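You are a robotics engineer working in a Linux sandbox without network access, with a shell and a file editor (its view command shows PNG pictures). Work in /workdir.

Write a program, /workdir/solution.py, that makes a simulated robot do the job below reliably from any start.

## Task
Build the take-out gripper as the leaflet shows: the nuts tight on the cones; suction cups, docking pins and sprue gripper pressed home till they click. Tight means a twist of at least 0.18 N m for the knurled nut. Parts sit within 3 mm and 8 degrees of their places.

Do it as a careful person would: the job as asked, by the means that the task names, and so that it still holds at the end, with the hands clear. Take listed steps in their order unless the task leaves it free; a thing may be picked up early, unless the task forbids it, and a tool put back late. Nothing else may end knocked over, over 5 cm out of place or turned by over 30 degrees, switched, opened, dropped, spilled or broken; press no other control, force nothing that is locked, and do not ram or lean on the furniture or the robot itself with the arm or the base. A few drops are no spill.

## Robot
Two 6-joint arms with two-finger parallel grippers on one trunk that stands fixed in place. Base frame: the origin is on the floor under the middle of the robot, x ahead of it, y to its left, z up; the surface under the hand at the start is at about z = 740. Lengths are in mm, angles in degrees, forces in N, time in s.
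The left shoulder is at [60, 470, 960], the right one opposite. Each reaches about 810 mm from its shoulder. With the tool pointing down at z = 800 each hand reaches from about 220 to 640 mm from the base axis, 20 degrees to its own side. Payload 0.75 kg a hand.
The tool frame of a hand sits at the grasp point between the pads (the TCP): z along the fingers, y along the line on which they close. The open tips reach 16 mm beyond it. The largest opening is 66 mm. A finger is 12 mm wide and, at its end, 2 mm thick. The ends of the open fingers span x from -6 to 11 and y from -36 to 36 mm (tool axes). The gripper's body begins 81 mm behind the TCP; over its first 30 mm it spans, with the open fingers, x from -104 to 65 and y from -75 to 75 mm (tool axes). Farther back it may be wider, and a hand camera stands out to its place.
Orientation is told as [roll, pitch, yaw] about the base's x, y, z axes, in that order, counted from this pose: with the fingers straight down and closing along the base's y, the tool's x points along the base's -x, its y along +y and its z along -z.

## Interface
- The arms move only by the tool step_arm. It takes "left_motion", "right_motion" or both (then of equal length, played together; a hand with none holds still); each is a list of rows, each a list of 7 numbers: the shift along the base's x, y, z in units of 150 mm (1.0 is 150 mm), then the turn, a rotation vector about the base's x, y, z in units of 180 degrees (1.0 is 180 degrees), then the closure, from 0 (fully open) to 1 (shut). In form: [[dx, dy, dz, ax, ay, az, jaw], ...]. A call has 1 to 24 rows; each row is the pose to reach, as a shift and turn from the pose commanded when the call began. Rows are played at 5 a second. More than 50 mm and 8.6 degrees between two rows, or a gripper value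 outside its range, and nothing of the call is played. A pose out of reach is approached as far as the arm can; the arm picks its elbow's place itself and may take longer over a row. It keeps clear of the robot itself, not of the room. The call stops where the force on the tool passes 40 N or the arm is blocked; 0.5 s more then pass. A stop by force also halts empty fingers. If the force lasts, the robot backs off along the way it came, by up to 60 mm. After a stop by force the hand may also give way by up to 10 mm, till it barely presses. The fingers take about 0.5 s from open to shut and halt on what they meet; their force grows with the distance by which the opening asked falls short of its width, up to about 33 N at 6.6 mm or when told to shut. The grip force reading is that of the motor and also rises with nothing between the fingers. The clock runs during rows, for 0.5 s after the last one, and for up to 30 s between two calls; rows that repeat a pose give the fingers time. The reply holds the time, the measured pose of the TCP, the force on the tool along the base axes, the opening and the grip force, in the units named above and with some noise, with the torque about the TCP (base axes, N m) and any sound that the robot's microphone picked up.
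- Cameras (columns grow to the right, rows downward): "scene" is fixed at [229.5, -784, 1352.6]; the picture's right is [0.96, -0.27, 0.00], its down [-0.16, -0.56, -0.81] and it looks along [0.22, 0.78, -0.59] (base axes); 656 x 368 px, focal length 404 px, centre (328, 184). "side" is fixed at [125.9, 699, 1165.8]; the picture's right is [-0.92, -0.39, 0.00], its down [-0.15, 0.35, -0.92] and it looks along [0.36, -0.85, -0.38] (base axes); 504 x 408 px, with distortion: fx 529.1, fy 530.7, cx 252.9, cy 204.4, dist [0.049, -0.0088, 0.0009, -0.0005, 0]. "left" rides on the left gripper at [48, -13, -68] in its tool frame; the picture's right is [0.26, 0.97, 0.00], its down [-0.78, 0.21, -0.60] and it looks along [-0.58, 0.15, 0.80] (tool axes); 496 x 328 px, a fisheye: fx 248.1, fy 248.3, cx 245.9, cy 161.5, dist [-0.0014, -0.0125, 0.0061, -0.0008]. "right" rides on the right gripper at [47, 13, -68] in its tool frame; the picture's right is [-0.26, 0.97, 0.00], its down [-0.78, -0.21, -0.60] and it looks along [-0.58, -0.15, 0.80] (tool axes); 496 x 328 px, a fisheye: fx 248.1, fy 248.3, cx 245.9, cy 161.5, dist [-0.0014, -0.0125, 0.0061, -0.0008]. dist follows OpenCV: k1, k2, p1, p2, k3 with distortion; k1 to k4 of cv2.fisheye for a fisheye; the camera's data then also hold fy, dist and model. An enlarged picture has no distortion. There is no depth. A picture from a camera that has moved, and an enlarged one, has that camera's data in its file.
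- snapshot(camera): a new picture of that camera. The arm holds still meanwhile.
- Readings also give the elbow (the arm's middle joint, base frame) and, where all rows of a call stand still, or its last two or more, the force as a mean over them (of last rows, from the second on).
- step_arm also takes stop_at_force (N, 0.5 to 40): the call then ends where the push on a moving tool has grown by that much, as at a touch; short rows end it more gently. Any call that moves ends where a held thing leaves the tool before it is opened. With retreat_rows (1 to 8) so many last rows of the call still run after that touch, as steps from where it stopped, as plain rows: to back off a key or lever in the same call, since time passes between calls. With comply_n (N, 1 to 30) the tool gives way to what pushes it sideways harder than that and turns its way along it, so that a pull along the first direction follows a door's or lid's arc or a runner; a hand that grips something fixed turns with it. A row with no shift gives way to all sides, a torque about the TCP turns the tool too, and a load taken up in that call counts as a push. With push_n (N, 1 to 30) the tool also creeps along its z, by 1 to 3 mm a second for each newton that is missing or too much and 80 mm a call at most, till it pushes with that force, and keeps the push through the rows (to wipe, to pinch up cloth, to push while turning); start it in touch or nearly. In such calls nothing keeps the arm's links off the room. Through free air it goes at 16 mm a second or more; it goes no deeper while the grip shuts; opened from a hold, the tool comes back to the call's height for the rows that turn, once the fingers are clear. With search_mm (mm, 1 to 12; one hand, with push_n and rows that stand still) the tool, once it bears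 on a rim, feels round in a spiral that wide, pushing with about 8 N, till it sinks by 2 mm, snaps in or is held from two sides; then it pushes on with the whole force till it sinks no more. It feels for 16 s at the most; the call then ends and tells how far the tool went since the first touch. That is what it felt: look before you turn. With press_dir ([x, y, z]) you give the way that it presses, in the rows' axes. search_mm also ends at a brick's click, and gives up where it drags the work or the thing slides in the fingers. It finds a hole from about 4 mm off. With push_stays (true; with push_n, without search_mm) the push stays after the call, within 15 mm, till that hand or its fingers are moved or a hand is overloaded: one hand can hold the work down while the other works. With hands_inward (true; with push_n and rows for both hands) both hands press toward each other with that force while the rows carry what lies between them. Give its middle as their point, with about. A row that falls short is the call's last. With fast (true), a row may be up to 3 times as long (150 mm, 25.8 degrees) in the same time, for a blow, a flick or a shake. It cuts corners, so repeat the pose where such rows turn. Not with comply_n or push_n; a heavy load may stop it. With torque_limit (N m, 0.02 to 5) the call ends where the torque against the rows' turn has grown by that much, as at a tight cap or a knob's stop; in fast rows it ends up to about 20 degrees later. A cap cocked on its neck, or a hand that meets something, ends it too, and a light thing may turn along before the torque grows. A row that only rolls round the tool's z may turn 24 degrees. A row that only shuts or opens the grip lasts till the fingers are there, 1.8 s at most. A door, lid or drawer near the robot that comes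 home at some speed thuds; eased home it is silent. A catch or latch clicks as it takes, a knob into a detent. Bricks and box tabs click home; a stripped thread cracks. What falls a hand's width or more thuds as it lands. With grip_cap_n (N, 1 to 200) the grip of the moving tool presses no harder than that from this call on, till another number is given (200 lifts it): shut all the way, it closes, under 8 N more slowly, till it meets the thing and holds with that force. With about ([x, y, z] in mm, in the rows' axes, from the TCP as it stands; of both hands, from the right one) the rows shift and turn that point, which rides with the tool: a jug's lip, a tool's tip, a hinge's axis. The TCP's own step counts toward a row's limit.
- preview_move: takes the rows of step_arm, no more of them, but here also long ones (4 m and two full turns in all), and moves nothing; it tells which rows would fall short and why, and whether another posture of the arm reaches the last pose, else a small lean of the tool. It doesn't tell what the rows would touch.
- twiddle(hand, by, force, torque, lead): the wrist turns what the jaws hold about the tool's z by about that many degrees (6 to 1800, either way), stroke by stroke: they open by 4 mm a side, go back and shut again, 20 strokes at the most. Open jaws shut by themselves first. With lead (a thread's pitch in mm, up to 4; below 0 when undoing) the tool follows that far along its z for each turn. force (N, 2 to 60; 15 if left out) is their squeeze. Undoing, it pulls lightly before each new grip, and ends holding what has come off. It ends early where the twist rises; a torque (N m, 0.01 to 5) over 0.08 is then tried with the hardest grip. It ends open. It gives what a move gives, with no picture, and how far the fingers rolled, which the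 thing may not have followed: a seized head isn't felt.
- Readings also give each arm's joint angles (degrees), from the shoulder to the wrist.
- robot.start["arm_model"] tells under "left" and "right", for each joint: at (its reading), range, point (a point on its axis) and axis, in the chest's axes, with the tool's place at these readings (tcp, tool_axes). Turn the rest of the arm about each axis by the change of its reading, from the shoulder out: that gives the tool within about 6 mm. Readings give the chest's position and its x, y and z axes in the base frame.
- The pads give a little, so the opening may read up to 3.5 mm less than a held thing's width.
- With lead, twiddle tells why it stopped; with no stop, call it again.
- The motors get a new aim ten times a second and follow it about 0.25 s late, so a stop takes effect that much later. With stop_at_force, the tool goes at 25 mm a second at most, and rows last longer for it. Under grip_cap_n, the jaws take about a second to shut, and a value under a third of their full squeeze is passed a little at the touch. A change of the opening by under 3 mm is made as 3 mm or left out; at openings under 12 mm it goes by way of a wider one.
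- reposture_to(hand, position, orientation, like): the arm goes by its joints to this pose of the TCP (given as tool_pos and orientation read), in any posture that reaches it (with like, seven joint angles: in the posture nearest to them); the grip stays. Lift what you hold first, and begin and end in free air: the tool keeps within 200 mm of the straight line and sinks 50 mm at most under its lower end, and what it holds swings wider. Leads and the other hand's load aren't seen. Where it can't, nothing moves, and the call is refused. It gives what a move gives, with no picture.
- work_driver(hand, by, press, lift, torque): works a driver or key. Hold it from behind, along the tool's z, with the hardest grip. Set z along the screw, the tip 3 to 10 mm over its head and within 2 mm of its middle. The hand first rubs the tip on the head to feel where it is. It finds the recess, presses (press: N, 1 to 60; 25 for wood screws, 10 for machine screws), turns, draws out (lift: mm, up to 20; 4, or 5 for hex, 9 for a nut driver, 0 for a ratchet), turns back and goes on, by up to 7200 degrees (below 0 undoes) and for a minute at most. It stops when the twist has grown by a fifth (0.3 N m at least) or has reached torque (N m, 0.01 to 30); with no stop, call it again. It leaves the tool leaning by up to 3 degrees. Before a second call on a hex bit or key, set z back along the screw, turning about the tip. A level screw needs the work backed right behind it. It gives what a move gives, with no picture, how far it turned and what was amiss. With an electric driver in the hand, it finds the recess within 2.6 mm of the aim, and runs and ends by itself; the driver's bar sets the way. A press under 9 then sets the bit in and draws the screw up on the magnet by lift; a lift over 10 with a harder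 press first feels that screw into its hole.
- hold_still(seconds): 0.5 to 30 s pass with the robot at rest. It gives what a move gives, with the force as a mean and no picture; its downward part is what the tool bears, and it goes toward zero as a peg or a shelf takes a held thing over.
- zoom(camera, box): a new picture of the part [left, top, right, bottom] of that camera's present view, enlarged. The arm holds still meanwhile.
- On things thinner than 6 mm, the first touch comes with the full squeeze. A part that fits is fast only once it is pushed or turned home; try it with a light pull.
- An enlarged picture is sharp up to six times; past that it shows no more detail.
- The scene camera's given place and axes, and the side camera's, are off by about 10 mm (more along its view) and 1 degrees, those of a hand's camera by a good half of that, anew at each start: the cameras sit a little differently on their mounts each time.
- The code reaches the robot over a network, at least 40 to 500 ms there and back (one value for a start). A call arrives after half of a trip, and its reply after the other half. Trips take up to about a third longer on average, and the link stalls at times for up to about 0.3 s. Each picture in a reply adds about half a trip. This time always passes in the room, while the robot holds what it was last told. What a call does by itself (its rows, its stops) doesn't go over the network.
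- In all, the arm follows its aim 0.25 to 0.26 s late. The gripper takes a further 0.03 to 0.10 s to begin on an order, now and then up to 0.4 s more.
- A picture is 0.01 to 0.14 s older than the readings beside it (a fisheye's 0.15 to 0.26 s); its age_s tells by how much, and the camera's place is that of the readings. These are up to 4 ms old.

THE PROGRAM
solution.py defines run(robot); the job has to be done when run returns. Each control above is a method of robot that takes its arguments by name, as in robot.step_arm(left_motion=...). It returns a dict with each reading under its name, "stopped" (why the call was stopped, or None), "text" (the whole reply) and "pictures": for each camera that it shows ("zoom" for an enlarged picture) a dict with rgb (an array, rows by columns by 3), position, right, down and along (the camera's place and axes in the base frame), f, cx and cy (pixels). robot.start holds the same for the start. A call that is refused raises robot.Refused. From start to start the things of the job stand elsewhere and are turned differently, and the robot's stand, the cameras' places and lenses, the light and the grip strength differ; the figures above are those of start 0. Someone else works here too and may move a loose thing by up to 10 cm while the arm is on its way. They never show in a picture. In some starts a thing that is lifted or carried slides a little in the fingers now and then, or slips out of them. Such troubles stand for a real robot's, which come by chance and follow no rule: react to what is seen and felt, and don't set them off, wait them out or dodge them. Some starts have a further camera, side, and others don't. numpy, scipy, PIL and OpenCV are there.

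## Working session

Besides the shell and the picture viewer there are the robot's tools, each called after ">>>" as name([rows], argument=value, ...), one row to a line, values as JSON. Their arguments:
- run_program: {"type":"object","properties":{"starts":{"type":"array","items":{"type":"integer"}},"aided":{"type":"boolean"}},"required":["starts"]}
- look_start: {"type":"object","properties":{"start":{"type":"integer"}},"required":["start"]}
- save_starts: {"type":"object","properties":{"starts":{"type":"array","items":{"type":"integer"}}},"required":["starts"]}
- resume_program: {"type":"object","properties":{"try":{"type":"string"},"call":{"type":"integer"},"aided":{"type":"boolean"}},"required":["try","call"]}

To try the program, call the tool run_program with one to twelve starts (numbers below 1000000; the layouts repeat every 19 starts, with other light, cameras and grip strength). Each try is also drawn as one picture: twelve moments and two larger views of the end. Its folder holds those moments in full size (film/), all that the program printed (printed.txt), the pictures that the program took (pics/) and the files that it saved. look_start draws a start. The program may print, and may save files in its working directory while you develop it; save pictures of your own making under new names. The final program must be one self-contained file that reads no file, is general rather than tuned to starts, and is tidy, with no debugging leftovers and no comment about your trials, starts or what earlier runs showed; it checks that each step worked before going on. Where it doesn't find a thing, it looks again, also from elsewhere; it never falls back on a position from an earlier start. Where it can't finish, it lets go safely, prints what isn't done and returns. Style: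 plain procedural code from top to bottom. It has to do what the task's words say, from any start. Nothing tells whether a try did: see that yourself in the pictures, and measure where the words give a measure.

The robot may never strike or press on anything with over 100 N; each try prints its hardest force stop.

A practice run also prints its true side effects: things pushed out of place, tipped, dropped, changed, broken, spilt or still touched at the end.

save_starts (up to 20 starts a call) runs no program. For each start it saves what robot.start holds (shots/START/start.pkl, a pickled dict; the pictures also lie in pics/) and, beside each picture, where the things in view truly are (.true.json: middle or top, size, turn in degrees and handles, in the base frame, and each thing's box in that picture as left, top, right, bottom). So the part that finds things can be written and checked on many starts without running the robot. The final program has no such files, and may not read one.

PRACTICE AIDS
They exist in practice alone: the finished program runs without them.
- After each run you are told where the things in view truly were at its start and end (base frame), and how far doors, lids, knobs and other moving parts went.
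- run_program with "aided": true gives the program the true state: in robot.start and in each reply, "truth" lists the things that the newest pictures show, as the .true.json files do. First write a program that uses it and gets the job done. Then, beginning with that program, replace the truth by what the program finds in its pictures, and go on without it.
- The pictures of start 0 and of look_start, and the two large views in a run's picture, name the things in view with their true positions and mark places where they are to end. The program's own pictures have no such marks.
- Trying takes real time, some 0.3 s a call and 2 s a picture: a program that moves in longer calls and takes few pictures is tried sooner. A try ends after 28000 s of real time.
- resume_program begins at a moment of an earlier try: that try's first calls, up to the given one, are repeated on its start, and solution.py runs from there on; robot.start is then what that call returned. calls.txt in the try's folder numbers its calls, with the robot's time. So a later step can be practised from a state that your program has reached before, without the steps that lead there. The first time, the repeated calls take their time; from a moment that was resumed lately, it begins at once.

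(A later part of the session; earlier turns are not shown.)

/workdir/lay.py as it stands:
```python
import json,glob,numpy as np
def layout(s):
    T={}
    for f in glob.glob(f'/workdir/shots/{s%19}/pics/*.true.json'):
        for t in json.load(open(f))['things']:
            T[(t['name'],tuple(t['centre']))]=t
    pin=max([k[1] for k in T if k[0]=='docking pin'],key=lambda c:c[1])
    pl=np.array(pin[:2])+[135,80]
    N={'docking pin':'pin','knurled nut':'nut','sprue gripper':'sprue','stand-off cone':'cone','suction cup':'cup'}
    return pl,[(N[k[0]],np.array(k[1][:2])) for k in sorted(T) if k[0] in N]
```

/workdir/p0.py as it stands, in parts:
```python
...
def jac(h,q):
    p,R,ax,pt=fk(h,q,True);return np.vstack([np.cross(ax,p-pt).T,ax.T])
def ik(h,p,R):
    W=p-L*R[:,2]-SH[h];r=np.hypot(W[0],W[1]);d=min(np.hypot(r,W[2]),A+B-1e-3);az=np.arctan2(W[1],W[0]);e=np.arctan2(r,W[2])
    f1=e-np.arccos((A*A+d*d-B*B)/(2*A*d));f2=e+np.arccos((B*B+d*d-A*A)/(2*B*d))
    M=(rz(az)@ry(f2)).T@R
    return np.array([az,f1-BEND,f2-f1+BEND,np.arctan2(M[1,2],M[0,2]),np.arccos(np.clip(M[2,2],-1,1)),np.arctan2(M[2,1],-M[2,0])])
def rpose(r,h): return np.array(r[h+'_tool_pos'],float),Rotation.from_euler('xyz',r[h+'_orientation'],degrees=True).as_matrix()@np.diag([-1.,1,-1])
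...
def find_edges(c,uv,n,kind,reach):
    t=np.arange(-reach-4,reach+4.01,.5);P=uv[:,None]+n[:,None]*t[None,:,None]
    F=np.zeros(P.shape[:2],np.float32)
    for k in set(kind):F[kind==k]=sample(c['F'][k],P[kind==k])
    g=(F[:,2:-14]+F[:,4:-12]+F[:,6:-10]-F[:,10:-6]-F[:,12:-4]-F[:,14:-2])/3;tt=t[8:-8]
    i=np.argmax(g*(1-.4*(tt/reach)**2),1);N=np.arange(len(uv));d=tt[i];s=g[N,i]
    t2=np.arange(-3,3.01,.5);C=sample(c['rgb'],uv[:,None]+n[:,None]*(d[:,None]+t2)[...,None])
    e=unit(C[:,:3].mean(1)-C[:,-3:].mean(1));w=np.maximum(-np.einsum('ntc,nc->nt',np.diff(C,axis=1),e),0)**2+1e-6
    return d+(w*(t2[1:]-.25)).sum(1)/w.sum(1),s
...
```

```bash
cd /workdir; cat runs/005_start0/printed.txt | head -30; echo; cat runs/005_start19/printed.txt | head -30; python3 -c "
import pickle,numpy as np
np.set_printoptions(precision=2,suppress=True,linewidth=220)
for s in (0,19):
  L=pickle.load(open(f'runs/005_start{s}/log.pkl','rb'))
  for e in L:
    if e['tag']=='big' and e['h']=='left': r=e['r'];print(s,r['time_s'],e['cmd'][0],r['left_tool_pos'],r['left_contact_force'],r['left_ft_torque'],r['left_joint angles'],np.degrees(e['qc']))
"
```

```text
None ["left hand out of reach, approached as far as the arm can: row 9 (row 9: the arm can't take that pose from this posture; short by 6.0 mm and 2.0 degrees)"]
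None ['left hand out of reach, approached as far as the arm can: row 3 (row 3: joint 4 at its end (1 is at the shoulder); short by 3.0 mm and 7.0 degrees)']
None ['left hand out of reach, approached as far as the arm can: row 8 (row 8: the arm is stretched; short by 5.0 mm and 10.0 degrees)']
None ['left hand out of reach, approached as far as the arm can: row 1 (row 1: the arm is stretched; short by 3.0 mm and 8.0 degrees)']
None ['left hand out of reach, approached as far as the arm can: row 10 (row 10: joint 6 at its end (1 is at the shoulder); short by 3.0 mm and 3.0 degrees)']
None ['left hand out of reach, approached as far as the arm can: row 1 (row 1: joint 6 at its end (1 is at the shoulder); short by 16.0 mm and 7.0 degrees)']
None ['left hand out of reach, approached as far as the arm can: row 13 (row 13: joint 5 at its end (1 is at the shoulder); short by 27.0 mm and 8.0 degrees)']
0 136.3 [410.  60. 930.] [406.2, 64.1, 926.7] [-4.0, 5.9, 0.3] [0.03, 0.05, -0.01] [49.2, 33.3, 0.0, 67.0, 1.1, 72.9, -0.8] [49.52 33.54 65.93  0.   72.57 -0.04]
0 169.1 [430.  20. 960.] [432.0, 23.6, 946.7] [5.4, -6.2, 0.0] [0.04, 0.05, 0.02] [49.8, 29.6, 0.0, 73.0, 1.4, 51.1, -1.3] [50.58 28.33 73.1   0.   50.61 -0.04]
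0 171.4 [435.  20. 900.] [431.1, 21.4, 886.3] [3.3, -5.0, -1.9] [0.09, 0.02, 0.01] [49.9, 28.6, 0.0, 93.3, 4.8, 17.0, -4.9] [50.2  27.48 93.09 -0.01 16.47 -0.03]
0 205.5 [435.  20. 900.] [428.9, 23.1, 896.1] [-4.6, 3.9, 0.6] [0.03, -0.02, 0.06] [40.6, 32.8, 0.0, 84.2, 47.7, 42.0, -75.4] [ 40.85  32.71  83.85  47.48  40.25 -75.38]
0 209.6 [435.  20. 900.] [434.8, 22.6, 890.7] [2.4, -4.7, -1.5] [0.0, -0.02, -0.05] [59.3, 33.1, 0.0, 84.9, 132.1, -39.0, -104.6] [  59.56   32.73   83.8   132.54  -40.31 -104.72]
0 218.2 [330.  20. 950.] [330.1, 24.7, 940.6] [-0.4, 2.3, -1.5] [-0.07, 0.0, -0.05] [61.5, 33.1, 0.0, 64.6, -7.3, 79.8, 63.3] [61.73 32.95 63.09 -7.16 80.36 63.62]
0 223.1 [360.  20. 930.] [356.9, 21.7, 929.1] [-2.1, 1.4, 1.6] [0.08, 0.0, 0.01] [50.1, 34.8, 0.0, 65.4, 17.9, 74.8, -70.3] [ 50.34  34.17  66.36  17.16  72.7  -70.17]
0 232.0 [435.  20. 950.] [431.0, 20.2, 935.4] [2.1, -2.8, -1.1] [0.0, -0.05, -0.07] [49.0, 31.6, 0.0, 71.4, 5.5, 52.5, 166.0] [ 48.3   29.76  72.67   7.25  50.26 164.78]
0 234.7 [435.  20. 910.] [432.4, 20.4, 907.2] [1.8, -1.7, 1.2] [0.06, 0.04, 0.01] [43.6, 31.6, 0.0, 81.1, 31.4, 41.2, 124.5] [ 42.88  31.41  81.69  35.07  40.55 120.91]
0 236.9 [480. -20. 910.] [478.4, -13.8, 901.9] [-4.9, 5.7, 0.0] [0.04, 0.02, -0.05] [44.3, 39.4, 0.0, 70.2, 27.8, 35.7, 137.5] [ 44.25  39.28  69.9   30.77  34.55 134.9 ]
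0 239.8 [400. 120. 900.] [399.7, 122.5, 891.8] [4.5, -3.8, -1.1] [-0.07, -0.01, -0.02] [45.0, 26.8, 0.0, 84.7, 1.9, 63.2, 158.4] [ 44.64  25.28  85.83   3.31  61.41 157.37]
0 245.4 [ 310.  120. 1000.] [311.5, 120.1, 996.4] [2.5, -4.1, -0.2] [-0.1, 0.0, 0.05] [58.7, 5.5, 0.0, 97.2, -10.7, 63.3, 37.9] [ 59.14   4.88  97.42 -11.32  63.24  38.46]
0 249.3 [480. 160. 950.] [475.9, 162.2, 946.5] [-5.8, 1.8, 0.2] [0.06, -0.07, 0.05] [26.5, 28.1, 0.0, 76.1, 28.6, 70.3, -78.5] [ 26.74  27.39  76.62  28.27  68.17 -78.61]
19 122.9 [410.  60. 930.] [404.9, 64.3, 928.0] [-4.5, 5.1, -0.6] [0.08, 0.03, -0.05] [49.2, 32.9, 0.0, 67.4, 1.2, 72.7, -0.9] [49.51 33.56 65.88  0.   72.61 -0.05]
19 152.3 [430.  20. 960.] [430.3, 22.2, 948.7] [4.4, -5.3, 0.3] [0.08, 0.02, 0.01] [49.9, 29.6, 0.0, 72.7, 1.8, 51.6, -1.6] [50.57 28.34 73.06  0.01 50.65 -0.06]
19 154.3 [435.  20. 900.] [431.0, 20.8, 888.4] [4.4, -4.1, -2.4] [0.07, 0.05, -0.01] [50.0, 28.4, 0.0, 93.1, 4.4, 17.3, -4.7] [50.19 27.48 93.06  0.03 16.51 -0.08]
19 184.4 [435.  20. 900.] [430.5, 24.0, 896.8] [-4.8, 3.2, 0.9] [0.03, -0.07, 0.03] [40.4, 32.9, 0.0, 83.9, 47.5, 42.4, -75.2] [ 40.83  32.72  83.81  47.47  40.29 -75.39]
19 188.3 [435.  20. 900.] [433.4, 23.5, 888.1] [3.5, -5.2, -1.7] [-0.05, 0.0, -0.01] [59.3, 33.1, 0.0, 85.3, 132.1, -38.8, -104.4] [  59.54   32.69   83.89  132.5   -40.23 -104.66]
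19 194.0 [330.  20. 950.] [431.3, -57.6, 993.5] [3.1, -1.8, -2.6] [-0.11, 0.04, -0.02] [61.7, 29.9, 0.0, 79.0, 119.9, -26.2, -89.0] [61.73 32.95 63.07 -7.16 80.38 63.62]
19 196.0 [360.  20. 930.] [429.9, -62.1, 992.9] [0.7, -7.1, -2.2] [0.4, -0.46, -0.17] [55.7, 28.3, 0.0, 80.9, 173.2, -12.6, -151.9] [ 50.33  34.2   66.28  17.15  72.76 -70.18]
19 200.2 [435.  20. 950.] [449.6, -58.8, 1002.8] [0.4, -1.1, 1.1] [-0.03, 0.01, -0.02] [65.5, 60.0, 0.0, 15.2, 136.8, -82.2, -94.1] [ 48.31  29.77  72.63   7.23  50.29 164.79]
19 202.8 [435.  20. 910.] [444.8, -61.1, 952.3] [4.2, -6.7, -0.6] [0.04, 0.05, 0.01] [62.0, 38.0, 0.0, 68.8, 130.5, -36.7, -79.6] [ 42.88  31.41  81.67  35.06  40.57 120.91]
19 204.8 [480. -20. 910.] [491.1, -97.8, 961.9] [-5.7, 10.4, -0.3] [-0.04, -0.04, -0.03] [61.9, 55.8, 0.0, 35.7, 133.2, -51.1, -79.8] [ 44.25  39.28  69.87  30.75  34.57 134.92]
19 207.4 [400. 120. 900.] [411.8, 41.6, 947.4] [3.4, -7.0, -0.9] [-0.1, -0.01, -0.01] [63.8, 34.7, 0.0, 69.5, 137.9, -70.8, -93.2] [ 44.66  25.29  85.8    3.3   61.44 157.39]
19 211.0 [ 310.  120. 1000.] [361.6, 34.0, 1008.2] [2.9, -4.4, -0.2] [0.06, 0.04, 0.0] [57.7, 7.9, 0.0, 104.0, 161.2, -19.6, -175.5] [ 59.14   4.88  97.4  -11.32  63.26  38.45]
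19 212.4 [480. 160. 950.] [362.5, 34.6, 1008.5] [2.8, -3.7, 0.6] [0.07, -0.02, -0.04] [57.7, 7.9, 0.0, 104.1, 160.1, -19.4, -174.6] [ 26.73  27.42  76.55  28.26  68.22 -78.61]
```

```bash
cd /workdir; python3 -c "
from lay import *
import pickle
for s in range(19):
    pl,P=layout(s);r=pickle.load(open(f'shots/{s}/start.pkl','rb'))
    print(s,pl,r['chest position'],r['left_tool_pos'],r['right_tool_pos'],' '.join(f'{k[:2]}({p[0]:.0f},{p[1]:.0f})' for k,p in P if k!='pin'))
"; python3 -c "
import pickle
r=pickle.load(open('/workdir/shots/10/start.pkl','rb'));print(r['text']);print(r.keys())"; cat shots/10/pics/000_right.true.json | head -c 900
```

```text
0 [455. -60.] [0.0, -0.0, 960.1] [318.7, 153.2, 1067.4] [366.3, -200.1, 1025.6] nu(338,92) nu(377,-307) nu(394,240) nu(489,278) sp(388,-202) co(269,-59) co(339,-5) co(447,83) co(544,-21) cu(284,-378) cu(441,-408) cu(474,-216) cu(547,-176)
1 [405. 140.] [-0.1, 0.2, 960.1] [379.4, 382.7, 1040.1] [287.0, -12.9, 1035.3] nu(306,343) nu(382,448) nu(464,379) nu(505,141) sp(339,-165) co(251,343) co(315,227) co(388,299) co(456,275) cu(219,-33) cu(367,-71) cu(442,-4) cu(510,-14)
2 [405. 140.] [-0.0, 0.3, 959.9] [369.2, 310.0, 1044.8] [286.7, -20.2, 1063.8] nu(283,332) nu(291,416) nu(405,306) nu(520,124) sp(343,-143) co(287,474) co(494,331) co(518,192) co(552,493) cu(308,221) cu(408,-69) cu(500,47) cu(523,-188)
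3 [505. -60.] [0.1, 0.1, 959.9] [376.3, 180.4, 994.9] [334.9, -110.4, 1023.9] nu(347,-8) nu(401,201) nu(416,44) nu(564,158) sp(641,-278) co(392,-89) co(412,290) co(614,63) co(659,273) cu(320,-113) cu(461,-209) cu(484,-371) cu(618,-141)
4 [455. -60.] [-0.0, 0.0, 960.0] [338.8, 100.7, 994.1] [317.0, -156.1, 1061.6] nu(298,-3) nu(357,131) nu(412,78) nu(571,4) sp(472,-292) co(264,92) co(381,213) co(458,188) co(600,186) cu(356,-15) cu(376,-338) cu(462,-386) cu(534,-254)
5 [455. -10.] [0.1, -0.1, 959.9] [330.6, 125.0, 1027.2] [376.4, -178.7, 994.8] nu(295,93) nu(383,144) nu(547,173) nu(594,88) sp(352,-251) co(331,22) co(353,241) co(424,317) co(474,215) cu(469,-330) cu(495,-162) cu(519,-321) cu(565,-38)
6 [ 355. -110.] [0.1, 0.2, 960.1] [315.2, 160.3, 1032.6] [331.6, -120.5, 994.4] nu(222,-35) nu(222,183) nu(294,247) nu(471,167) sp(371,-272) co(206,59) co(360,166) co(457,-206) co(457,-67) cu(273,-228) cu(304,26) cu(312,-384) cu(454,-425)
7 [555.  90.] [0.1, 0.1, 960.0] [308.2, 173.8, 1069.4] [347.1, -58.2, 1019.9] nu(368,10) nu(457,333) nu(519,365) nu(551,477) sp(594,-59) co(494,273) co(577,242) co(643,139) co(710,383) cu(473,-179) cu(530,-81) cu(571,-256) cu(625,-125)
8 [ 455. -110.] [0.1, -0.0, 960.1] [344.9, 74.9, 993.7] [355.8, -218.7, 1068.8] nu(299,-110) nu(332,171) nu(360,-38) nu(407,131) sp(373,-102) co(478,59) co(490,152) co(547,-39) co(580,208) cu(395,-362) cu(414,-308) cu(514,-248) cu(570,-292)
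9 [505. -60.] [-0.0, -0.3, 960.0] [259.0, 130.3, 1089.3] [317.0, -156.5, 1018.5] nu(408,209) nu(419,135) nu(592,101) nu(597,-109) sp(328,62) co(346,161) co(398,73) co(423,358) co(478,189) cu(351,-72) cu(467,-246) cu(477,-398) cu(587,-193)
10 [355. -10.] [-0.0, 0.0, 959.9] [270.9, 101.8, 1064.8] [336.6, -102.8, 994.4] nu(204,-36) nu(430,172) nu(458,42) nu(470,-8) sp(207,20) co(263,133) co(277,316) co(283,205) co(375,267) cu(236,-360) cu(352,-261) cu(397,-183) cu(473,-114)
11 [505. -10.] [-0.2, -0.0, 960.1] [334.9, 112.8, 994.4] [327.2, -132.4, 995.5] nu(334,-20) nu(369,92) nu(392,188) nu(608,35) sp(532,-335) co(399,258) co(454,183) co(505,267) co(553,173) cu(457,-331) cu(460,-149) cu(518,-274) cu(567,-163)
12 [405. -60.] [-0.0, 0.0, 959.9] [284.5, 52.1, 1070.8] [297.3, -191.7, 1093.0] nu(228,-206) nu(305,-7) nu(441,123) nu(526,178) sp(372,-309) co(243,16) co(329,168) co(434,181) co(609,166) cu(335,-232) cu(367,-398) cu(436,-253) cu(523,-102)
13 [ 455. -110.] [0.0, 0.1, 960.0] [344.1, 80.1, 994.0] [352.6, -224.4, 1075.9] nu(276,-269) nu(391,179) nu(397,238) nu(505,221) sp(428,-278) co(297,39) co(356,-120) co(397,60) co(511,97) cu(429,-442) cu(441,-360) cu(485,-271) cu(571,-194)
14 [455.  40.] [-0.1, 0.0, 959.9] [372.6, 188.3, 995.2] [334.6, -112.3, 994.7] nu(296,152) nu(388,-102) nu(479,298) nu(601,85) sp(275,-4) co(419,348) co(583,-20) co(589,149) co(633,322) cu(346,-285) cu(466,-139) cu(539,-136) cu(566,-330)
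15 [555. -10.] [0.0, 0.0, 959.9] [308.4, 173.3, 1086.2] [273.9, -91.7, 1054.7] nu(399,-32) nu(403,45) nu(431,105) nu(571,241) sp(579,-167) co(418,175) co(512,225) co(515,142) co(610,138) cu(459,-362) cu(472,-148) cu(493,-228) cu(625,-143)
16 [505.  40.] [-0.1, -0.1, 959.9] [319.5, 152.9, 1056.1] [344.8, -70.0, 1018.5] nu(384,120) nu(405,244) nu(521,427) nu(596,288) sp(595,-219) co(344,298) co(543,216) co(590,367) co(610,157) cu(325,-222) cu(397,-261) cu(517,-178) cu(604,7)
17 [405. -10.] [0.1, -0.1, 959.9] [410.8, 314.7, 1072.9] [349.5, -35.6, 993.3] nu(291,172) nu(391,327) nu(512,-10) nu(518,102) sp(385,121) co(289,243) co(411,-152) co(445,372) co(452,283) cu(304,-263) cu(342,-336) cu(487,-128) cu(517,-69)
18 [505.  40.] [-0.0, 0.1, 960.0] [343.2, 239.8, 1098.5] [336.9, -105.5, 994.9] nu(399,407) nu(422,260) nu(494,228) nu(495,289) sp(502,-175) co(342,87) co(399,184) co(422,37) co(560,195) cu(454,-196) cu(527,-315) cu(550,-140) cu(598,-246)
time_s: 0.0
left_tool_pos: [270.9, 101.8, 1064.8]
left_orientation: [1.0, 0.6, -0.2]
left_contact_force: [-0.3, -1.0, 0.0]
left_ft_torque: [0.0, 0.01, 0.0]
left_finger_gap: 66.1
left_grip_force: 0.0
left_joint angles: [60.2, 14.0, 0.0, 70.7, 0.1, 96.6, 59.9]
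left_elbow: [125.0, 356.8, 1237.0]
right_tool_pos: [336.6, -102.8, 994.4]
right_orientation: [-1.0, 0.8, 0.3]
right_contact_force: [0.4, -0.1, -0.8]
right_ft_torque: [-0.03, -0.02, 0.01]
right_finger_gap: 66.1
right_grip_force: 0.1
right_joint angles: [53.0, 21.5, 0.0, 72.9, 0.0, 86.9, 52.7]
right_elbow: [159.0, -337.9, 1216.9]
chest position: [-0.0, 0.0, 959.9]
chest axes: [[1.0, 0.0, 0.0], [0.0, 1.0, 0.0], [0.0, 0.0, 1.0]]
dict_keys(['stopped', 'text', 'time_s', 'left_tool_pos', 'left_orientation', 'left_contact_force', 'left_ft_torque', 'left_finger_gap', 'left_grip_force', 'left_joint angles', 'left_elbow', 'right_tool_pos', 'right_orientation', 'right_contact_force', 'right_ft_torque', 'right_finger_gap', 'right_grip_force', 'right_joint angles', 'right_elbow', 'chest position', 'chest axes', 'pictures', 'arm_model'])
{"time_s": 0.0, "things": [{"name": "stand-off cone", "centre": [277.0, 316.0, 751.0], "size": [36.0, 34.0, 22.0], "yaw": -45.0, "tilt": 0, "foot_top_z": [740.0, 762.0]}, {"name": "stand-off cone", "centre": [283.0, 205.0, 751.0], "size": [36.0, 34.0, 22.0], "yaw": -106.0, "tilt": 0, "foot_top_z": [740.0, 762.0], "box": [426, -51, 474, -2]}, {"name": "stand-off cone", "centre": [375.0, 267.0, 751.0], "size": [36.0, 34.0, 22.0], "yaw": -99.0, "tilt": 0, "foot_top_z": [740.0, 762.0], "box": [459, 12, 491, 51]}, {"name": "stand-off cone", "centre": [263.0, 133.0, 751.0], "size": [36.0, 34.0, 22.0], "yaw": 142.0, "tilt": 0, "foot_top_z": [740.0, 762.0], "box": [385, -69, 436, -22]}, {"name": "knurled nut", "centre": [430.0, 172.0, 747.0], "size": [27.0, 26.0, 14.0], "yaw": 158.0, "tilt": 0, "foot_top_z": [740.0, 754.0], "box": [423, 51, 444, 76]}, {"name": "suction cup", "centre": [397.0, -1
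```

```bash
cd /workdir; cat > /tmp/f.py <<'E'
import pickle,sys
sys.path.insert(0,'/workdir')
from p0 import *
np.set_printoptions(precision=3,suppress=True,linewidth=220)
for s in (0,19):
  L=pickle.load(open(f'runs/005_start{s}/log.pkl','rb'))
  for h in ('right','left'):
    X=[];Y=[];Q=[];G=[];g=0
    for e in L:
        if e['tag']=='big':g+=1
        if e['tag']=='fric' and e['h']==h:
            r=e['r'];q=ik(h,*rpose(r,h));qc=ik(h,*e['cmd'])
            W=np.r_[np.array(r[h+'_contact_force'])/1000,r[h+'_ft_torque']]
            X.append(jac(h,q).T@W);Y.append(deg(qc-q));Q.append(q);G.append(g)
    X=np.array(X);Y=np.array(Y);G=np.array(G)
    for g in set(G):
      o=[]
      for j in range(6):
        m=G==g;a=np.polyfit(Y[m,j],X[m,j],1);res=(X[m,j]-np.polyval(a,Y[m,j]))/a[0]
        o.append(f'k={a[0]:.2f} b={-a[1]/a[0]:.2f} sd={res.std():.2f}/{Y[m,j].std():.2f}')
      print(s,h,' | '.join(o))
E
python3 /tmp/f.py
```

```text
0 right k=-0.51 b=0.18 sd=0.53/0.24 | k=-0.47 b=-0.48 sd=1.31/0.65 | k=-2.48 b=-0.21 sd=0.25/0.40 | k=-0.23 b=-1.07 sd=0.53/0.19 | k=-1.46 b=-0.29 sd=0.55/0.19 | k=-0.14 b=0.43 sd=0.22/0.34
0 right k=-0.23 b=0.22 sd=0.99/0.26 | k=-0.93 b=-0.10 sd=0.59/0.67 | k=-2.13 b=-0.49 sd=0.19/0.46 | k=-0.09 b=-2.31 sd=0.84/0.35 | k=-0.35 b=-0.09 sd=1.56/0.24 | k=-0.06 b=2.06 sd=0.75/0.35
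0 left k=-0.16 b=-0.11 sd=2.02/0.20 | k=-1.06 b=-0.07 sd=0.48/0.51 | k=-2.16 b=-0.67 sd=0.14/0.43 | k=-0.01 b=5.96 sd=7.17/0.65 | k=-0.04 b=0.87 sd=12.39/0.19 | k=-0.00 b=-3.23 sd=7.34/0.76
0 left k=0.12 b=-0.64 sd=2.53/0.25 | k=-0.62 b=0.04 sd=1.03/0.68 | k=-2.14 b=-0.55 sd=0.35/0.48 | k=-0.21 b=1.10 sd=0.58/0.25 | k=-1.39 b=-0.06 sd=0.58/0.23 | k=-0.11 b=-0.72 sd=0.29/0.33
19 right k=-0.09 b=-0.08 sd=2.20/0.28 | k=-0.54 b=-0.09 sd=1.39/0.70 | k=-1.61 b=-1.07 sd=0.48/0.57 | k=-0.09 b=-1.23 sd=0.90/0.18 | k=0.18 b=0.87 sd=4.40/0.31 | k=-0.13 b=0.46 sd=0.22/0.32
19 right k=-0.37 b=0.48 sd=0.66/0.31 | k=-0.90 b=0.13 sd=0.70/0.69 | k=-1.92 b=-0.99 sd=0.25/0.47 | k=-0.06 b=-2.43 sd=1.12/0.36 | k=-0.35 b=0.17 sd=1.44/0.29 | k=-0.03 b=2.59 sd=1.47/0.46
19 left k=-0.06 b=1.10 sd=4.03/0.23 | k=-1.36 b=0.11 sd=0.31/0.51 | k=-1.86 b=-0.78 sd=0.23/0.48 | k=-0.01 b=5.55 sd=3.17/0.59 | k=-0.22 b=-0.28 sd=2.15/0.26 | k=-0.01 b=-6.29 sd=5.14/0.64
19 left k=-0.03 b=-1.14 sd=11.23/0.22 | k=-0.70 b=0.16 sd=1.01/0.71 | k=-1.64 b=-0.46 sd=0.57/0.50 | k=-0.13 b=1.33 sd=1.08/0.23 | k=-0.89 b=-0.13 sd=0.90/0.33 | k=-0.09 b=-0.82 sd=0.34/0.33
```

```bash
mkdir -p /workdir/src /workdir/old && cd /workdir && mv kin.py dev0.py exp.py old/ && cat > src/a.py <<'E'
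"""Builds the take-out gripper: cones, knurled nuts, sprue gripper, suction cups, docking pins.

Lengths are in mm and angles in radians.  Poses are true poses in the base frame: the arms'
readings are corrected by a model that is fitted to pictures of the base plate as the work goes on.
"""
from types import SimpleNamespace

import cv2
import numpy as np
from scipy.spatial.transform import Rotation

rad = np.radians
UP = np.array([0.0, 0.0, 1.0])
HANDS = ("left", "right")

# The arms.
SHOULDER = {"left": np.array([60.0, 470.0, 960.0]), "right": np.array([60.0, -470.0, 960.0])}
UPPER_ARM, FOREARM, HAND_LENGTH, ELBOW_BEND = 305.94, 300.0, 199.7, np.arctan2(60, 300)
REACH = 594.0
JOINT_LOW = rad([-170, -95, 15, -150, 12, -168])
JOINT_HIGH = rad([170, 70, 170, 150, 118, 168])
PLAY = rad([0.33, 0.80, 0.58, 0.30, 0.30, 0.38])      # how far each joint trails its command
DEAD_BAND = rad([0.025, 0.025, 0.03, 0.08, 0.06, 0.15])
FULL_OPENING = 66.0

# Spread of the error model: joint offsets, sag, camera mount (shift, turn), shoulder shift.
ARM_SPREAD = np.r_[[rad(2.5)] * 6, [rad(0.1)] * 2, [6.0] * 3, [rad(0.7)] * 3, [1.0] * 3]

W = SimpleNamespace()       # all that is known about the robot and the work


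class Trouble(Exception):
    """A step did not work."""


# ---------------------------------------------------------------- geometry

def unit(v):
    return v / np.maximum(np.linalg.norm(v, axis=-1, keepdims=True), 1e-9)


def norm(v):
    return float(np.linalg.norm(v))


def turn(vector):
    return cv2.Rodrigues(np.asarray(vector, float))[0]


def turn_vector(R):
    return Rotation.from_matrix(R).as_rotvec()


def about_z(a):
    c, s = np.cos(a), np.sin(a)
    return np.array([[c, -s, 0], [s, c, 0], [0, 0, 1.0]])


def about_y(a):
    c, s = np.cos(a), np.sin(a)
    return np.array([[c, 0, s], [0, 1.0, 0], [-s, 0, c]])


def wrap(a, period=2 * np.pi):
    return (a + period / 2) % period - period / 2


def bearing(hand, p):
    """Compass direction of a point as seen from a shoulder."""
    return np.arctan2(p[1] - SHOULDER[hand][1], p[0] - SHOULDER[hand][0])


def attitude(heading, tilt, flip=0):
    """Tool axes with the fingers leaning by tilt toward heading and closing along a level line."""
    return about_z(heading) @ about_y(np.pi - tilt) @ about_z(np.pi * flip)


# ---------------------------------------------------------------- kinematics

def chain(hand, q):
    """Tool pose, and the axis and a point of every joint."""
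    R1 = about_z(q[0])
    R3 = R1 @ about_y(q[1] + q[2])
    R4 = R3 @ about_z(q[3])
    R = R4 @ about_y(q[4]) @ about_z(q[5])
    shoulder = SHOULDER[hand]
    elbow = shoulder + UPPER_ARM * (R1 @ about_y(q[1] + ELBOW_BEND))[:, 2]
    wrist = elbow + FOREARM * R3[:, 2]
    axes = np.array([UP, R1[:, 1], R1[:, 1], R3[:, 2], R4[:, 1], R[:, 2]])
    return wrist + HAND_LENGTH * R[:, 2], R, axes, np.array([shoulder, shoulder, elbow, wrist, wrist, wrist])


def forward(hand, q):
    return chain(hand, q)[:2]


def inverse(hand, p, R):
    w = p - HAND_LENGTH * R[:, 2] - SHOULDER[hand]
    d = min(norm(w), UPPER_ARM + FOREARM - 1e-3)
    heading, slope = np.arctan2(w[1], w[0]), np.arctan2(np.hypot(w[0], w[1]), w[2])
    spare = UPPER_ARM ** 2 - FOREARM ** 2
    upper = slope - np.arccos(np.clip((d * d + spare) / (2 * UPPER_ARM * d), -1, 1))
    lower = slope + np.arccos(np.clip((d * d - spare) / (2 * FOREARM * d), -1, 1))
    M = (about_z(heading) @ about_y(lower)).T @ R
    return np.array([heading, upper - ELBOW_BEND, lower - upper + ELBOW_BEND, np.arctan2(M[1, 2], M[0, 2]),
                     np.arccos(np.clip(M[2, 2], -1, 1)), np.arctan2(M[2, 1], -M[2, 0])])


def weight_torques(q):
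    """Rough torque of the arm's own weight on shoulder and elbow, N m."""
    upper, lower = q[1] + ELBOW_BEND, q[1] + q[2]
    hand = np.sin(lower) * np.cos(q[4]) + np.cos(lower) * np.sin(q[4]) * np.cos(q[3])
    elbow = 4.3 * np.sin(lower) + 0.9 * hand
    return np.array([6.9 * np.sin(upper) + elbow, elbow])


def joint_errors(hand, q):
    model = W.arm[hand].model
    error = model[:6].copy()
    error[1:3] += model[6:8] * weight_torques(q)
    return error


def true_pose(hand, q=None):
    q = W.arm[hand].q if q is None else q
    p, R = forward(hand, q + joint_errors(hand, q))
    return p + W.arm[hand].model[14:17], R


def true_camera(hand, q):
    arm = W.arm[hand]
    p, R = true_pose(hand, q)
    return p + R @ (arm.mount_p + arm.model[8:11]), R @ turn(arm.model[11:14]) @ arm.mount_R


def joints_for(hand, p, R):
    """The readings at which the tool truly has this pose."""
    q = inverse(hand, p - W.arm[hand].model[14:17], R)
    return q - joint_errors(hand, q)


def stretch(hand, p, R):
    return norm(p - HAND_LENGTH * R[:, 2] - SHOULDER[hand])


def reachable(hand, p, R):
    if stretch(hand, p, R) > REACH:
        return False
    q = joints_for(hand, p, R)
    return bool((q > JOINT_LOW).all() and (q < JOINT_HIGH).all())


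# ---------------------------------------------------------------- moving

def read_pose(reply, hand):
    R = Rotation.from_euler("xyz", reply[hand + "_orientation"], degrees=True).as_matrix()
    return np.array(reply[hand + "_tool_pos"], float), R @ np.diag([-1.0, 1.0, -1.0])


def note_reply(reply):
    W.reply = reply
    for hand in HANDS:
        arm = W.arm[hand]
        arm.q = inverse(hand, *read_pose(reply, hand))
        arm.gap = reply[hand + "_finger_gap"]
        arm.force = np.array(reply.get(hand + "_mean force", reply[hand + "_contact_force"]), float)


def rows_along(hand, commands, start):
    """Poses along a line of joint commands, close enough together to be rows."""
    poses, q0 = [], start
    for q1 in commands:
        for n in range(1, 200):
            part = [forward(hand, q0 + (q1 - q0) * k / n) for k in range(n + 1)]
            if all(norm(a[0] - b[0]) < 46 and np.trace(a[1] @ b[1].T) > 1 + 2 * np.cos(rad(8.3))
                   for a, b in zip(part, part[1:])):
                break
        poses += part[1:]
        q0 = q1
    return poses


def play_poses(hand, poses, origin, **options):
    arm = W.arm[hand]
    rows = [[float(x) for x in (*((p - origin[0]) / 150), *(turn_vector(R @ origin[1].T) / np.pi), arm.jaw)]
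            for p, R in poses]
    note_reply(W.robot.step_arm(**{hand + "_motion": rows}, **options))
    return W.reply


def drive(hand, path, rest=0, free=True, **options):
    """Take the joints' readings along a path, leading each joint by its friction."""
    arm = W.arm[hand]
    q, lead = arm.q.copy(), arm.command - arm.q
    commands, moved = [], np.zeros(6, bool)
    for target in path:
        moving = np.abs(target - q) > DEAD_BAND
        lead = np.where(moving, np.sign(target - q) * PLAY, lead)
        q = np.where(moving, target, q)
        moved |= moving
        commands.append(q + lead)
    poses = rows_along(hand, commands, arm.command)
    poses += poses[-1:] * rest
    origin, before = forward(hand, arm.command), arm.q
    for first in range(0, len(poses), 24):
        reply = play_poses(hand, poses[first:first + 24], origin, **options)
        if reply["stopped"]:
            arm.command = arm.q.copy()
            return reply
        origin = poses[first:first + 24][-1]
    arm.command = commands[-1]
    if free:
        trailing = np.clip(arm.command - arm.q, -PLAY, PLAY)
        arm.command = arm.q + np.where(moved & (np.abs(arm.q - before) > DEAD_BAND), lead, trailing)
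    return reply


def straight(hand, p, R, step=25.0):
    """Joint readings along the straight line from where the tool is to a pose."""
    p0, R0 = true_pose(hand)
    swing = turn_vector(R @ R0.T)
    n = int(max(norm(p - p0) / step, norm(swing) / rad(6))) + 1
    return [joints_for(hand, p0 + (p - p0) * k / n, turn(swing * k / n) @ R0) for k in range(1, n + 1)]


def glide(hand, p, R, step=25.0, **options):
    return drive(hand, straight(hand, p, R, step), **options)


def settle(hand, p, R, tolerance=0.5, tries=4):
    """Correct the tool's pose till it is within the tolerance."""
    for _ in range(tries):
        here, axes = true_pose(hand)
        if norm(here - p) < tolerance and norm(turn_vector(axes @ R.T)) < rad(0.8):
            break
        drive(hand, [joints_for(hand, p, R)], rest=1)


def set_opening(hand, opening, rows=2, **options):
    arm = W.arm[hand]
    arm.jaw = float(np.clip(1 - opening / FULL_OPENING, 0, 1))
    pose = forward(hand, arm.command)
    return play_poses(hand, [pose] * rows, pose, **options)


def begin(robot):
    W.robot, W.arm, W.sightings = robot, {}, []
    for hand in HANDS:
        p, R = read_pose(robot.start, hand)
        picture = robot.start["pictures"][hand]
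        W.arm[hand] = SimpleNamespace(model=np.zeros(len(ARM_SPREAD)), jaw=0.0, command=inverse(hand, p, R),
                                      mount_p=R.T @ (picture["position"] - p), mount_R=R.T @ picture_axes(picture))
    note_reply(robot.start)

E
cat > src/b.py <<'E'

# ---------------------------------------------------------------- pictures

WIDE = (70.0, 0.0, 420.0, 250.0)
MEDIUM = (130.0, 20.0, 380.0, 250.0)

# The base plate, measured from the middle of its top face.
TABLE_Z, PLATE_Z = 740.0, 790.0
PLATE_HALF = np.array([67.5, 120.0])
STUDS = [np.array([x, y, 0.0]) for x in (42.0, -42.0) for y in (43.5, -43.5)]
STUD_HEIGHT, TIP_FOOT, TIP_RADIUS = 56.25, 42.0, 3.45
HOLES, HOLE_RADIUS = [np.array([0.0, y, 0.0]) for y in (-100.0, 0.0, 100.0)], 5.25
PLATE_SPREAD = np.array([100.0, 100.0, 2.0, rad(4)])


def picture_axes(picture):
    U, _, V = np.linalg.svd(np.column_stack([picture["right"], picture["down"], picture["along"]]))
    return U @ V


def ramp(x, low, high):
    return np.clip((x - low) / (high - low), 0, 1).astype(np.float32)


def table_colour(rgb):
    x = rgb[::4, ::4].reshape(-1, 3) + 1.0
    u, v = np.log(x[:, 0] / x[:, 1]), np.log(x[:, 1] / x[:, 2])
    brown = (u > 0.12) & (u < 0.55) & (v > 0.12) & (v < 0.55) & (x[:, 0] > 50)
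    return np.median(x[brown], 0) if brown.sum() > 150 else np.array([160.0, 120.0, 88.0])


def make_view(hand, picture):
    """A picture with its camera's pose and, for each material, how much every pixel looks like it."""
    arm = W.arm[hand]
    R = picture_axes(picture) @ arm.mount_R.T
    q = inverse(hand, picture["position"] - R @ arm.mount_p, R)
    rgb = picture["rgb"].astype(np.float32)
    table = table_colour(rgb)
    soft = cv2.GaussianBlur(rgb, (0, 0), 0.8) + 6
    u = np.log(soft[..., 0] / soft[..., 1]) - np.log(table[0] / table[1])
    v = np.log(soft[..., 1] / soft[..., 2]) - np.log(table[1] / table[2])
    light = soft.mean(2) / table.mean()
    looks = {"plate": ramp(u + v, 0, -0.55) * ramp(light, 0.35, 0.75) * ramp(u + v, -1.15, -0.9),
             "gold": ramp(v, -0.15, 0.45) * ramp(u, 0.35, 0.15) * ramp(u, -0.4, -0.25)}
    fingers = cv2.morphologyEx((light < 0.45).astype(np.uint8), cv2.MORPH_OPEN, np.ones((15, 15)))
    p, R = true_camera(hand, q)
    return SimpleNamespace(hand=hand, q=q, p=p, R=R, f=picture["f"], rgb=rgb, looks=looks, u=u, v=v, light=light,
                           centre=np.array([picture["cx"], picture["cy"]]) - 0.5,
                           free=cv2.dilate(fingers, np.ones((7, 7))) == 0)


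def look(hand, box=WIDE):
    return make_view(hand, W.robot.zoom(camera=hand, box=[float(x) for x in box])["pictures"]["zoom"])


def project(view, X):
    d = (X - view.p) @ view.R
    return d[..., :2] / np.maximum(d[..., 2:], 1.0) * view.f + view.centre, d[..., 2]


def in_picture(view, uv, depth, border=3):
    height, width = view.light.shape
    return (depth > 20) & (uv > border).all(-1) & (uv < [width - 1 - border, height - 1 - border]).all(-1)


def sample(image, uv):
    uv = uv.astype(np.float32)
    return cv2.remap(image, uv[..., 0], uv[..., 1], cv2.INTER_LINEAR, borderMode=cv2.BORDER_REPLICATE)


def find_edges(view, uv, normal, material, reach):
    """How far along its normal the edge of the material lies from each point, and how clear it is."""
    t = np.arange(-reach - 4, reach + 4.01, 0.5)
    points = uv[:, None] + normal[:, None] * t[None, :, None]
    F = np.zeros(points.shape[:2], np.float32)
    for name in set(material):
        F[material == name] = sample(view.looks[name], points[material == name])
    drop = (F[:, 2:-14] + F[:, 4:-12] + F[:, 6:-10] - F[:, 10:-6] - F[:, 12:-4] - F[:, 14:-2]) / 3
    t = t[8:-8]
    best = np.argmax(drop * (1 - 0.4 * (t / reach) ** 2), 1)
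    near = np.arange(-3, 3.01, 0.5)
    C = sample(view.rgb, uv[:, None] + normal[:, None] * (t[best][:, None] + near)[..., None])
    contrast = unit(C[:, :3].mean(1) - C[:, -3:].mean(1))
    weight = np.maximum(-np.einsum("ntc,nc->nt", np.diff(C, axis=1), contrast), 0) ** 2 + 1e-6
    return t[best] + (weight * (near[1:] - 0.25)).sum(1) / weight.sum(1), drop[np.arange(len(uv)), best]


def measure_edges(view, X, tangent, outward, material, reach):
    """Compare the edges of a model with the picture; the Jacobian is that of a shift of each point."""
    uv, depth = project(view, X)
    seen = in_picture(view, uv, depth)
    seen[seen] = view.free[uv[seen, 1].astype(int), uv[seen, 0].astype(int)]
    if seen.sum() < 8:
        return None
    X, uv, depth = X[seen], uv[seen], depth[seen]
    normal = unit(project(view, X + 0.1 * tangent[seen])[0] - uv)[:, ::-1] * [1, -1]
    normal *= np.sign(((project(view, X + 0.1 * outward[seen])[0] - uv) * normal).sum(1))[:, None]
    offset, strength = find_edges(view, uv, normal, material[seen], reach)
    J = np.column_stack([normal, -((uv - view.centre) * normal).sum(1) / view.f]) * (view.f / depth)[:, None]
    return SimpleNamespace(X=X, uv=uv, offset=offset, strength=strength, J=J @ view.R.T)


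def robust_step(edges, J, reach, prior, so_far):
    """One step of a fit to edges, of which some may be false."""
    step, spread = np.zeros(J.shape[1]), max(0.6, reach / 4)
    for k in range(8):
        miss = (edges.offset - J @ step) / (spread * (3 if k < 2 else 1))
        weight = ramp(edges.strength, 0.08, 0.28) / (1 + miss ** 2) ** 2 / spread ** 2
        edges.information = J.T @ (J * weight[:, None])
        step = np.linalg.solve(edges.information + prior, J.T @ (weight * edges.offset) - prior @ so_far)
    edges.good = (np.abs(edges.offset - J @ step) < 1.2) & (edges.strength > 0.15)
    return step


def circle(centre, radius, n, R=np.eye(3)):
    a = np.arange(n) * 2 * np.pi / n
    outward = np.outer(np.cos(a), R[:, 0]) + np.outer(np.sin(a), R[:, 1])
    return centre + radius * outward, np.cross(R[:, 2], outward), outward


def frustum_outline(eye, foot, R, z0, r0, z1, r1, n=24):
    """Points, tangents and outward directions along the outline of a frustum."""
    axis, slope, pieces = R[:, 2], (r0 - r1) / (z1 - z0), []
    for z, r, sign in ((z0, r0, -1), (z1, r1, 1)):
        X, tangent, outward = circle(foot + z * axis, r, n, R)
        face_seen = (eye - X) @ axis * sign > 0
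        rim = face_seen != (((eye - X) * (outward + slope * axis)).sum(1) > 0)
        pieces.append((X[rim], tangent[rim], np.where(face_seen[rim, None], outward[rim], sign * axis)))
    e = (eye - foot - z0 * axis) @ R
    cosine = (r0 - slope * e[2]) / max(np.hypot(e[0], e[1]), 1e-6)
    if abs(cosine) < 0.97:
        m = max(1, int((z1 - z0) / 1.5))
        for sign in (1, -1):
            a = np.arctan2(e[1], e[0]) + sign * np.arccos(cosine)
            outward = R @ [np.cos(a), np.sin(a), 0]
            low, high = foot + z0 * axis + r0 * outward, foot + z1 * axis + r1 * outward
            pieces.append((low + np.outer((np.arange(m) + 0.5) / m, high - low),
                           np.tile(unit(high - low), (m, 1)), np.tile(outward, (m, 1))))
    return [np.vstack(x) for x in zip(*pieces)]


# ---------------------------------------------------------------- the plate, and the arms' errors

def on_plate(point):
    return W.plate[:3] + about_z(W.plate[3]) @ point


def plate_edges(eye):
    """The plate's rim, its holes and the brass tips of its studs."""
    R, pieces = about_z(W.plate[3]), []
    corners = [on_plate(np.r_[PLATE_HALF * s, 0]) for s in ((1, 1), (-1, 1), (-1, -1), (1, -1))]
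    for a, b in zip(corners, corners[1:] + corners[:1]):
        m, along = int(norm(b - a) / 4), unit(b - a)
        pieces.append((a + np.outer((np.arange(m) + 0.5) / m, b - a), np.tile(along, (m, 1)),
                       np.tile(np.cross(along, UP), (m, 1)), ["plate"] * m))
    for hole in HOLES:
        X, tangent, outward = circle(on_plate(hole), HOLE_RADIUS, 16)
        pieces.append((X, tangent, -outward, ["plate"] * 16))
    for stud in STUDS:
        foot, top = on_plate(stud), STUD_HEIGHT - 2
        X, tangent, outward = frustum_outline(eye, foot, R, TIP_FOOT + 1, TIP_RADIUS, top, TIP_RADIUS)
        keep = np.abs(tangent[:, 2]) > 0.5
        pieces.append((X[keep], tangent[keep], outward[keep], ["gold"] * keep.sum()))
        X, tangent, outward = frustum_outline(eye, foot, R, top, TIP_RADIUS, STUD_HEIGHT, TIP_RADIUS - 1.2, 16)
        keep = ((eye - X) * (X - foot))[:, :2].sum(1) < 0
        pieces.append((X[keep], tangent[keep], outward[keep], ["gold"] * keep.sum()))
    return [np.concatenate(x) for x in zip(*pieces)]


def fit_camera(view, reaches, shift, swing):
    """The view with its camera moved so that the plate falls on its picture."""
    fitted, x = SimpleNamespace(**vars(view)), np.zeros(6)
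    prior = np.diag([shift ** -2] * 3 + [swing ** -2] * 3)
    for reach in reaches:
        edges = measure_edges(fitted, *plate_edges(fitted.p), reach)
        if edges is None:
            return None
        x += robust_step(edges, -np.column_stack([edges.J, np.cross(edges.X - fitted.p, edges.J)]), reach, prior, x)
        fitted.p, fitted.R = view.p + x[:3], turn(x[3:]) @ view.R
    fitted.edges = edges
    return fitted


def search_plate(view, span):
    """Look for the plate's shape in a top view of the picture, then fit the camera to it."""
    def grid(half_x, half_y):
        return np.meshgrid(np.arange(-half_x, half_x + 1, 2.5), np.arange(-half_y, half_y + 1, 2.5), indexing="ij")

    gx, gy = grid(100 + span, 150 + span)
    uv, depth = project(view, W.plate[:3] + np.stack([gx, gy, 0 * gx], -1))
    top = sample((view.looks["plate"] * 2 - 1) * view.free, uv) * in_picture(view, uv, depth)
    tx, ty = grid(100, 150)
    guesses = []
    for yaw in rad([-8, -4, 0, 4, 8]):
        for scale in (0.9, 1.0, 1.1):
            local = np.stack([tx, ty, 0 * tx], -1) @ about_z(yaw + W.plate[3]) / scale
            outside = (np.abs(local[..., :2]) - PLATE_HALF).max(-1)
            shape = np.select([outside < -18, outside < 0, outside < 18], [0.3, 1.0, -1.0]) / scale ** 2
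            score = cv2.matchTemplate(top.astype(np.float32), shape.astype(np.float32), cv2.TM_CCORR)
            i, j = np.unravel_index(score.argmax(), score.shape)
            guesses.append((score[i, j], i * 2.5 - span, j * 2.5 - span, yaw, scale))
    fits = []
    for _, dx, dy, yaw, scale in sorted(guesses, reverse=True)[:4]:
        moved = SimpleNamespace(**vars(view))
        moved.p = W.plate[:3] + about_z(-yaw) @ (view.p - W.plate[:3] - [dx, dy, 0]) / scale
        moved.R = about_z(-yaw) @ view.R
        fits.append(fit_camera(moved, (20, 14, 9, 6, 4, 3, 2), 30.0, rad(6)))
    return max(filter(None, fits), key=lambda fit: fit.edges.good.sum(), default=None)


def fit_models():
    """Fit both arms' error models and the plate's place to all sightings of the plate."""
    n = len(ARM_SPREAD)
    spread = np.r_[ARM_SPREAD, ARM_SPREAD, PLATE_SPREAD]
    for _ in range(4):
        x = np.r_[W.arm["left"].model, W.arm["right"].model, W.plate]
        H = np.diag(spread ** -2)
        g = H @ (np.r_[np.zeros(2 * n), W.plate[:2], PLATE_Z, 0] - x)
        for seen in W.sightings:
            p, R = true_camera(seen.hand, seen.q)
            _, tool, axes, points = chain(seen.hand, seen.q + joint_errors(seen.hand, seen.q))
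            joints = np.vstack([np.cross(axes, p - points).T, axes.T])
            zero, first = np.zeros((3, 3)), HANDS.index(seen.hand) * n
            J = np.zeros((6, 2 * n + 4))
            J[:, first:first + n] = np.hstack([joints, joints[:, 1:3] * weight_torques(seen.q),
                                               np.block([[tool, zero, np.eye(3)], [zero, tool, zero]])])
            J[:3, -4:-1] = -np.eye(3)
            J[:, -1] = -np.r_[np.cross(UP, p - W.plate[:3]), UP]
            seen.miss = np.r_[on_plate(seen.p) - p, turn_vector(about_z(W.plate[3]) @ seen.R @ R.T)]
            weight = seen.weight / (1 + seen.miss @ seen.weight @ seen.miss / 25) ** (0.5 if _ else 0)
            H, g = H + J.T @ weight @ J, g + J.T @ weight @ seen.miss
        x += np.linalg.solve(H, g)
        W.arm["left"].model, W.arm["right"].model, W.plate = x[:n], x[n:2 * n], x[2 * n:]
    W.covariance = np.linalg.inv(H)


def sight_plate(view, span=0):
    """Use the plate in a picture to improve the error model; tells whether it was seen."""
    fitted = search_plate(view, span) if span else fit_camera(view, (7, 5, 3, 2), 4.0, rad(1.5))
    if fitted is None or fitted.edges.good.sum() < max(60, 0.4 * len(fitted.edges.good)):
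        return False
    own = np.linalg.inv(fitted.edges.information + 1e-6 * np.eye(6)) * 4
    back = about_z(-W.plate[3])
    W.sightings.append(SimpleNamespace(hand=view.hand, q=view.q, p=back @ (fitted.p - W.plate[:3]), R=back @ fitted.R,
                                       weight=np.linalg.inv(own + np.diag([0.3 ** 2] * 3 + [rad(0.08) ** 2] * 3))))
    fit_models()
    view.p, view.R = true_camera(view.hand, view.q)
    view.fitted = fitted
    return True

E
cat > src/dev.py <<'E'

# ---- development only
import pickle, time, sys
np.set_printoptions(precision=2, suppress=True, linewidth=200)
LOG = []
class Spy:
    def __init__(s, robot):
        s.robot, s.start, s.Refused, s.n, s.truth = robot, robot.start, robot.Refused, 0, robot.start.get('truth')
        s.txt = open('texts.txt', 'w')
    def __getattr__(s, name):
        def call(**kw):
            r = getattr(s.robot, name)(**kw); s.n += 1
            if r.get('truth') is not None: s.truth = r['truth']
            LOG.append(dict(n=s.n, name=name, kw=kw, r={k: v for k, v in r.items()}, tag=getattr(W, 'tag', ''), cmd={h: W.arm[h].command.copy() for h in HANDS}))
            short = {k: (v if 'motion' not in k else (len(v), np.round(v[-1], 4).tolist())) for k, v in kw.items()}
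            lines = [l for l in r['text'].split('\n') if not l.startswith(('left_', 'right_', 'chest', 'time_s', 'left joints', 'right joints'))]
            s.txt.write(f"{s.n} {getattr(W, 'tag', '')} t={r.get('time_s')} {name} {short} stopped={r.get('stopped')} | {' / '.join(lines)[:700]}\n"); s.txt.flush()
            return r
        return call
def state(): return {k: v for k, v in vars(W).items() if k not in ('robot', 'reply')}
def checkpoint(name):
    pickle.dump((W.robot.n, state()), open(f'cp_{name}.pkl', 'wb')); print('checkpoint', name, 'after call', W.robot.n)
def restore(robot, blob):
    import base64, zlib
    n, st = pickle.loads(zlib.decompress(base64.b64decode(blob))); vars(W).update(st); W.robot = robot; robot.n = n
def dump(): pickle.dump((LOG, state()), open('log.pkl', 'wb'))
def say(tag, hand, goal=None):
    W.tag = tag; p, R = true_pose(hand); a = W.arm[hand]
    print(f'{W.robot.n:4d} {tag:14s}', p, 'err', None if goal is None else p - goal, 'F', a.force, 'T', W.reply[hand + '_ft_torque'], 'gap', a.gap, W.reply[hand + '_grip_force'], W.reply['stopped'] or '')
def outside(cam, X, half):
    p = W.robot.start['pictures'].get(cam) if 'pictures' in W.robot.start else None
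    p = p or W.cams.get(cam)
    if p is None: return
    d = np.array(X) - p['position']; z = d @ p['along']
    u, v = p['cx'] + p['f'] * d @ p['right'] / z, p['cy'] + p['f'] * d @ p['down'] / z; w = half * p['f'] / z
    H, Wd = p['shape'] if 'shape' in p else p['rgb'].shape[:2]
    W.robot.zoom(camera=cam, box=[float(x) for x in (max(0, u - w), max(0, v - w), min(Wd, u + w), min(H, v + w))])
def keep_cams(robot):
    W.cams = {k: dict({a: b for a, b in p.items() if a != 'rgb'}, shape=p['rgb'].shape[:2]) for k, p in robot.start['pictures'].items()}
E
cat > build.py <<'E'
import sys,zlib,base64
parts=[a for a in sys.argv[1:] if not a.endswith('.pkl')]
s=''.join(open(f'/workdir/src/{p}.py').read() for p in parts)
for a in sys.argv[1:]:
    if a.endswith('.pkl'): s+='\nBLOB=%r\n'%base64.b64encode(zlib.compress(open(a,'rb').read()))
open('/workdir/solution.py','w').write(s)
E
cat > /tmp/t.py <<'E'
import sys,pickle,time;sys.path.insert(0,'/workdir')
exec(open('/workdir/src/a.py').read()+open('/workdir/src/b.py').read())
np.set_printoptions(precision=2,suppress=True,linewidth=200)
for s in (0,19):
    L=pickle.load(open(f'/workdir/runs/005_start{s}/log.pkl','rb'))
    begin(SimpleNamespace(start=L[0]['r']));W.plate=np.array([455,0,790,0.])
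    cnt={'left':0,'right':0};last=None
    for e in L:
        if e['tag']=='big':fresh=True;flip=e['r'][e['h']+'_joint angles'][5]<0
        if e['tag']=='pic' and fresh and not flip:
            fresh=False;t=time.time();v=make_view(e['h'],e['pic']);h=e['h'];cnt[h]+=1
            ok=sight_plate(v,200 if not W.sightings else 70 if cnt[h]<4 else 0)
            sd=np.sqrt(np.diag(W.covariance));k=HANDS.index(h)*17
            print(s,h,ok,ok and (v.fitted.edges.good.sum(),len(v.fitted.edges.good)),W.plate[:3],np.degrees(W.plate[3]).round(2),np.degrees(W.arm[h].model[:6]),W.arm[h].model[8:11],sd[k+8:k+11],W.sightings[-1].miss[:3],round(time.time()-t,2))
E
python3 /tmp/t.py
```

```text
Traceback (most recent call last):
  File "/tmp/t.py", line 12, in <module>
    ok=sight_plate(v,200 if not W.sightings else 70 if cnt[h]<4 else 0)
  File "<string>", line 500, in sight_plate
  File "<string>", line 484, in fit_models
ValueError: The truth value of an array with more than one element is ambiguous. Use a.any() or a.all()
```

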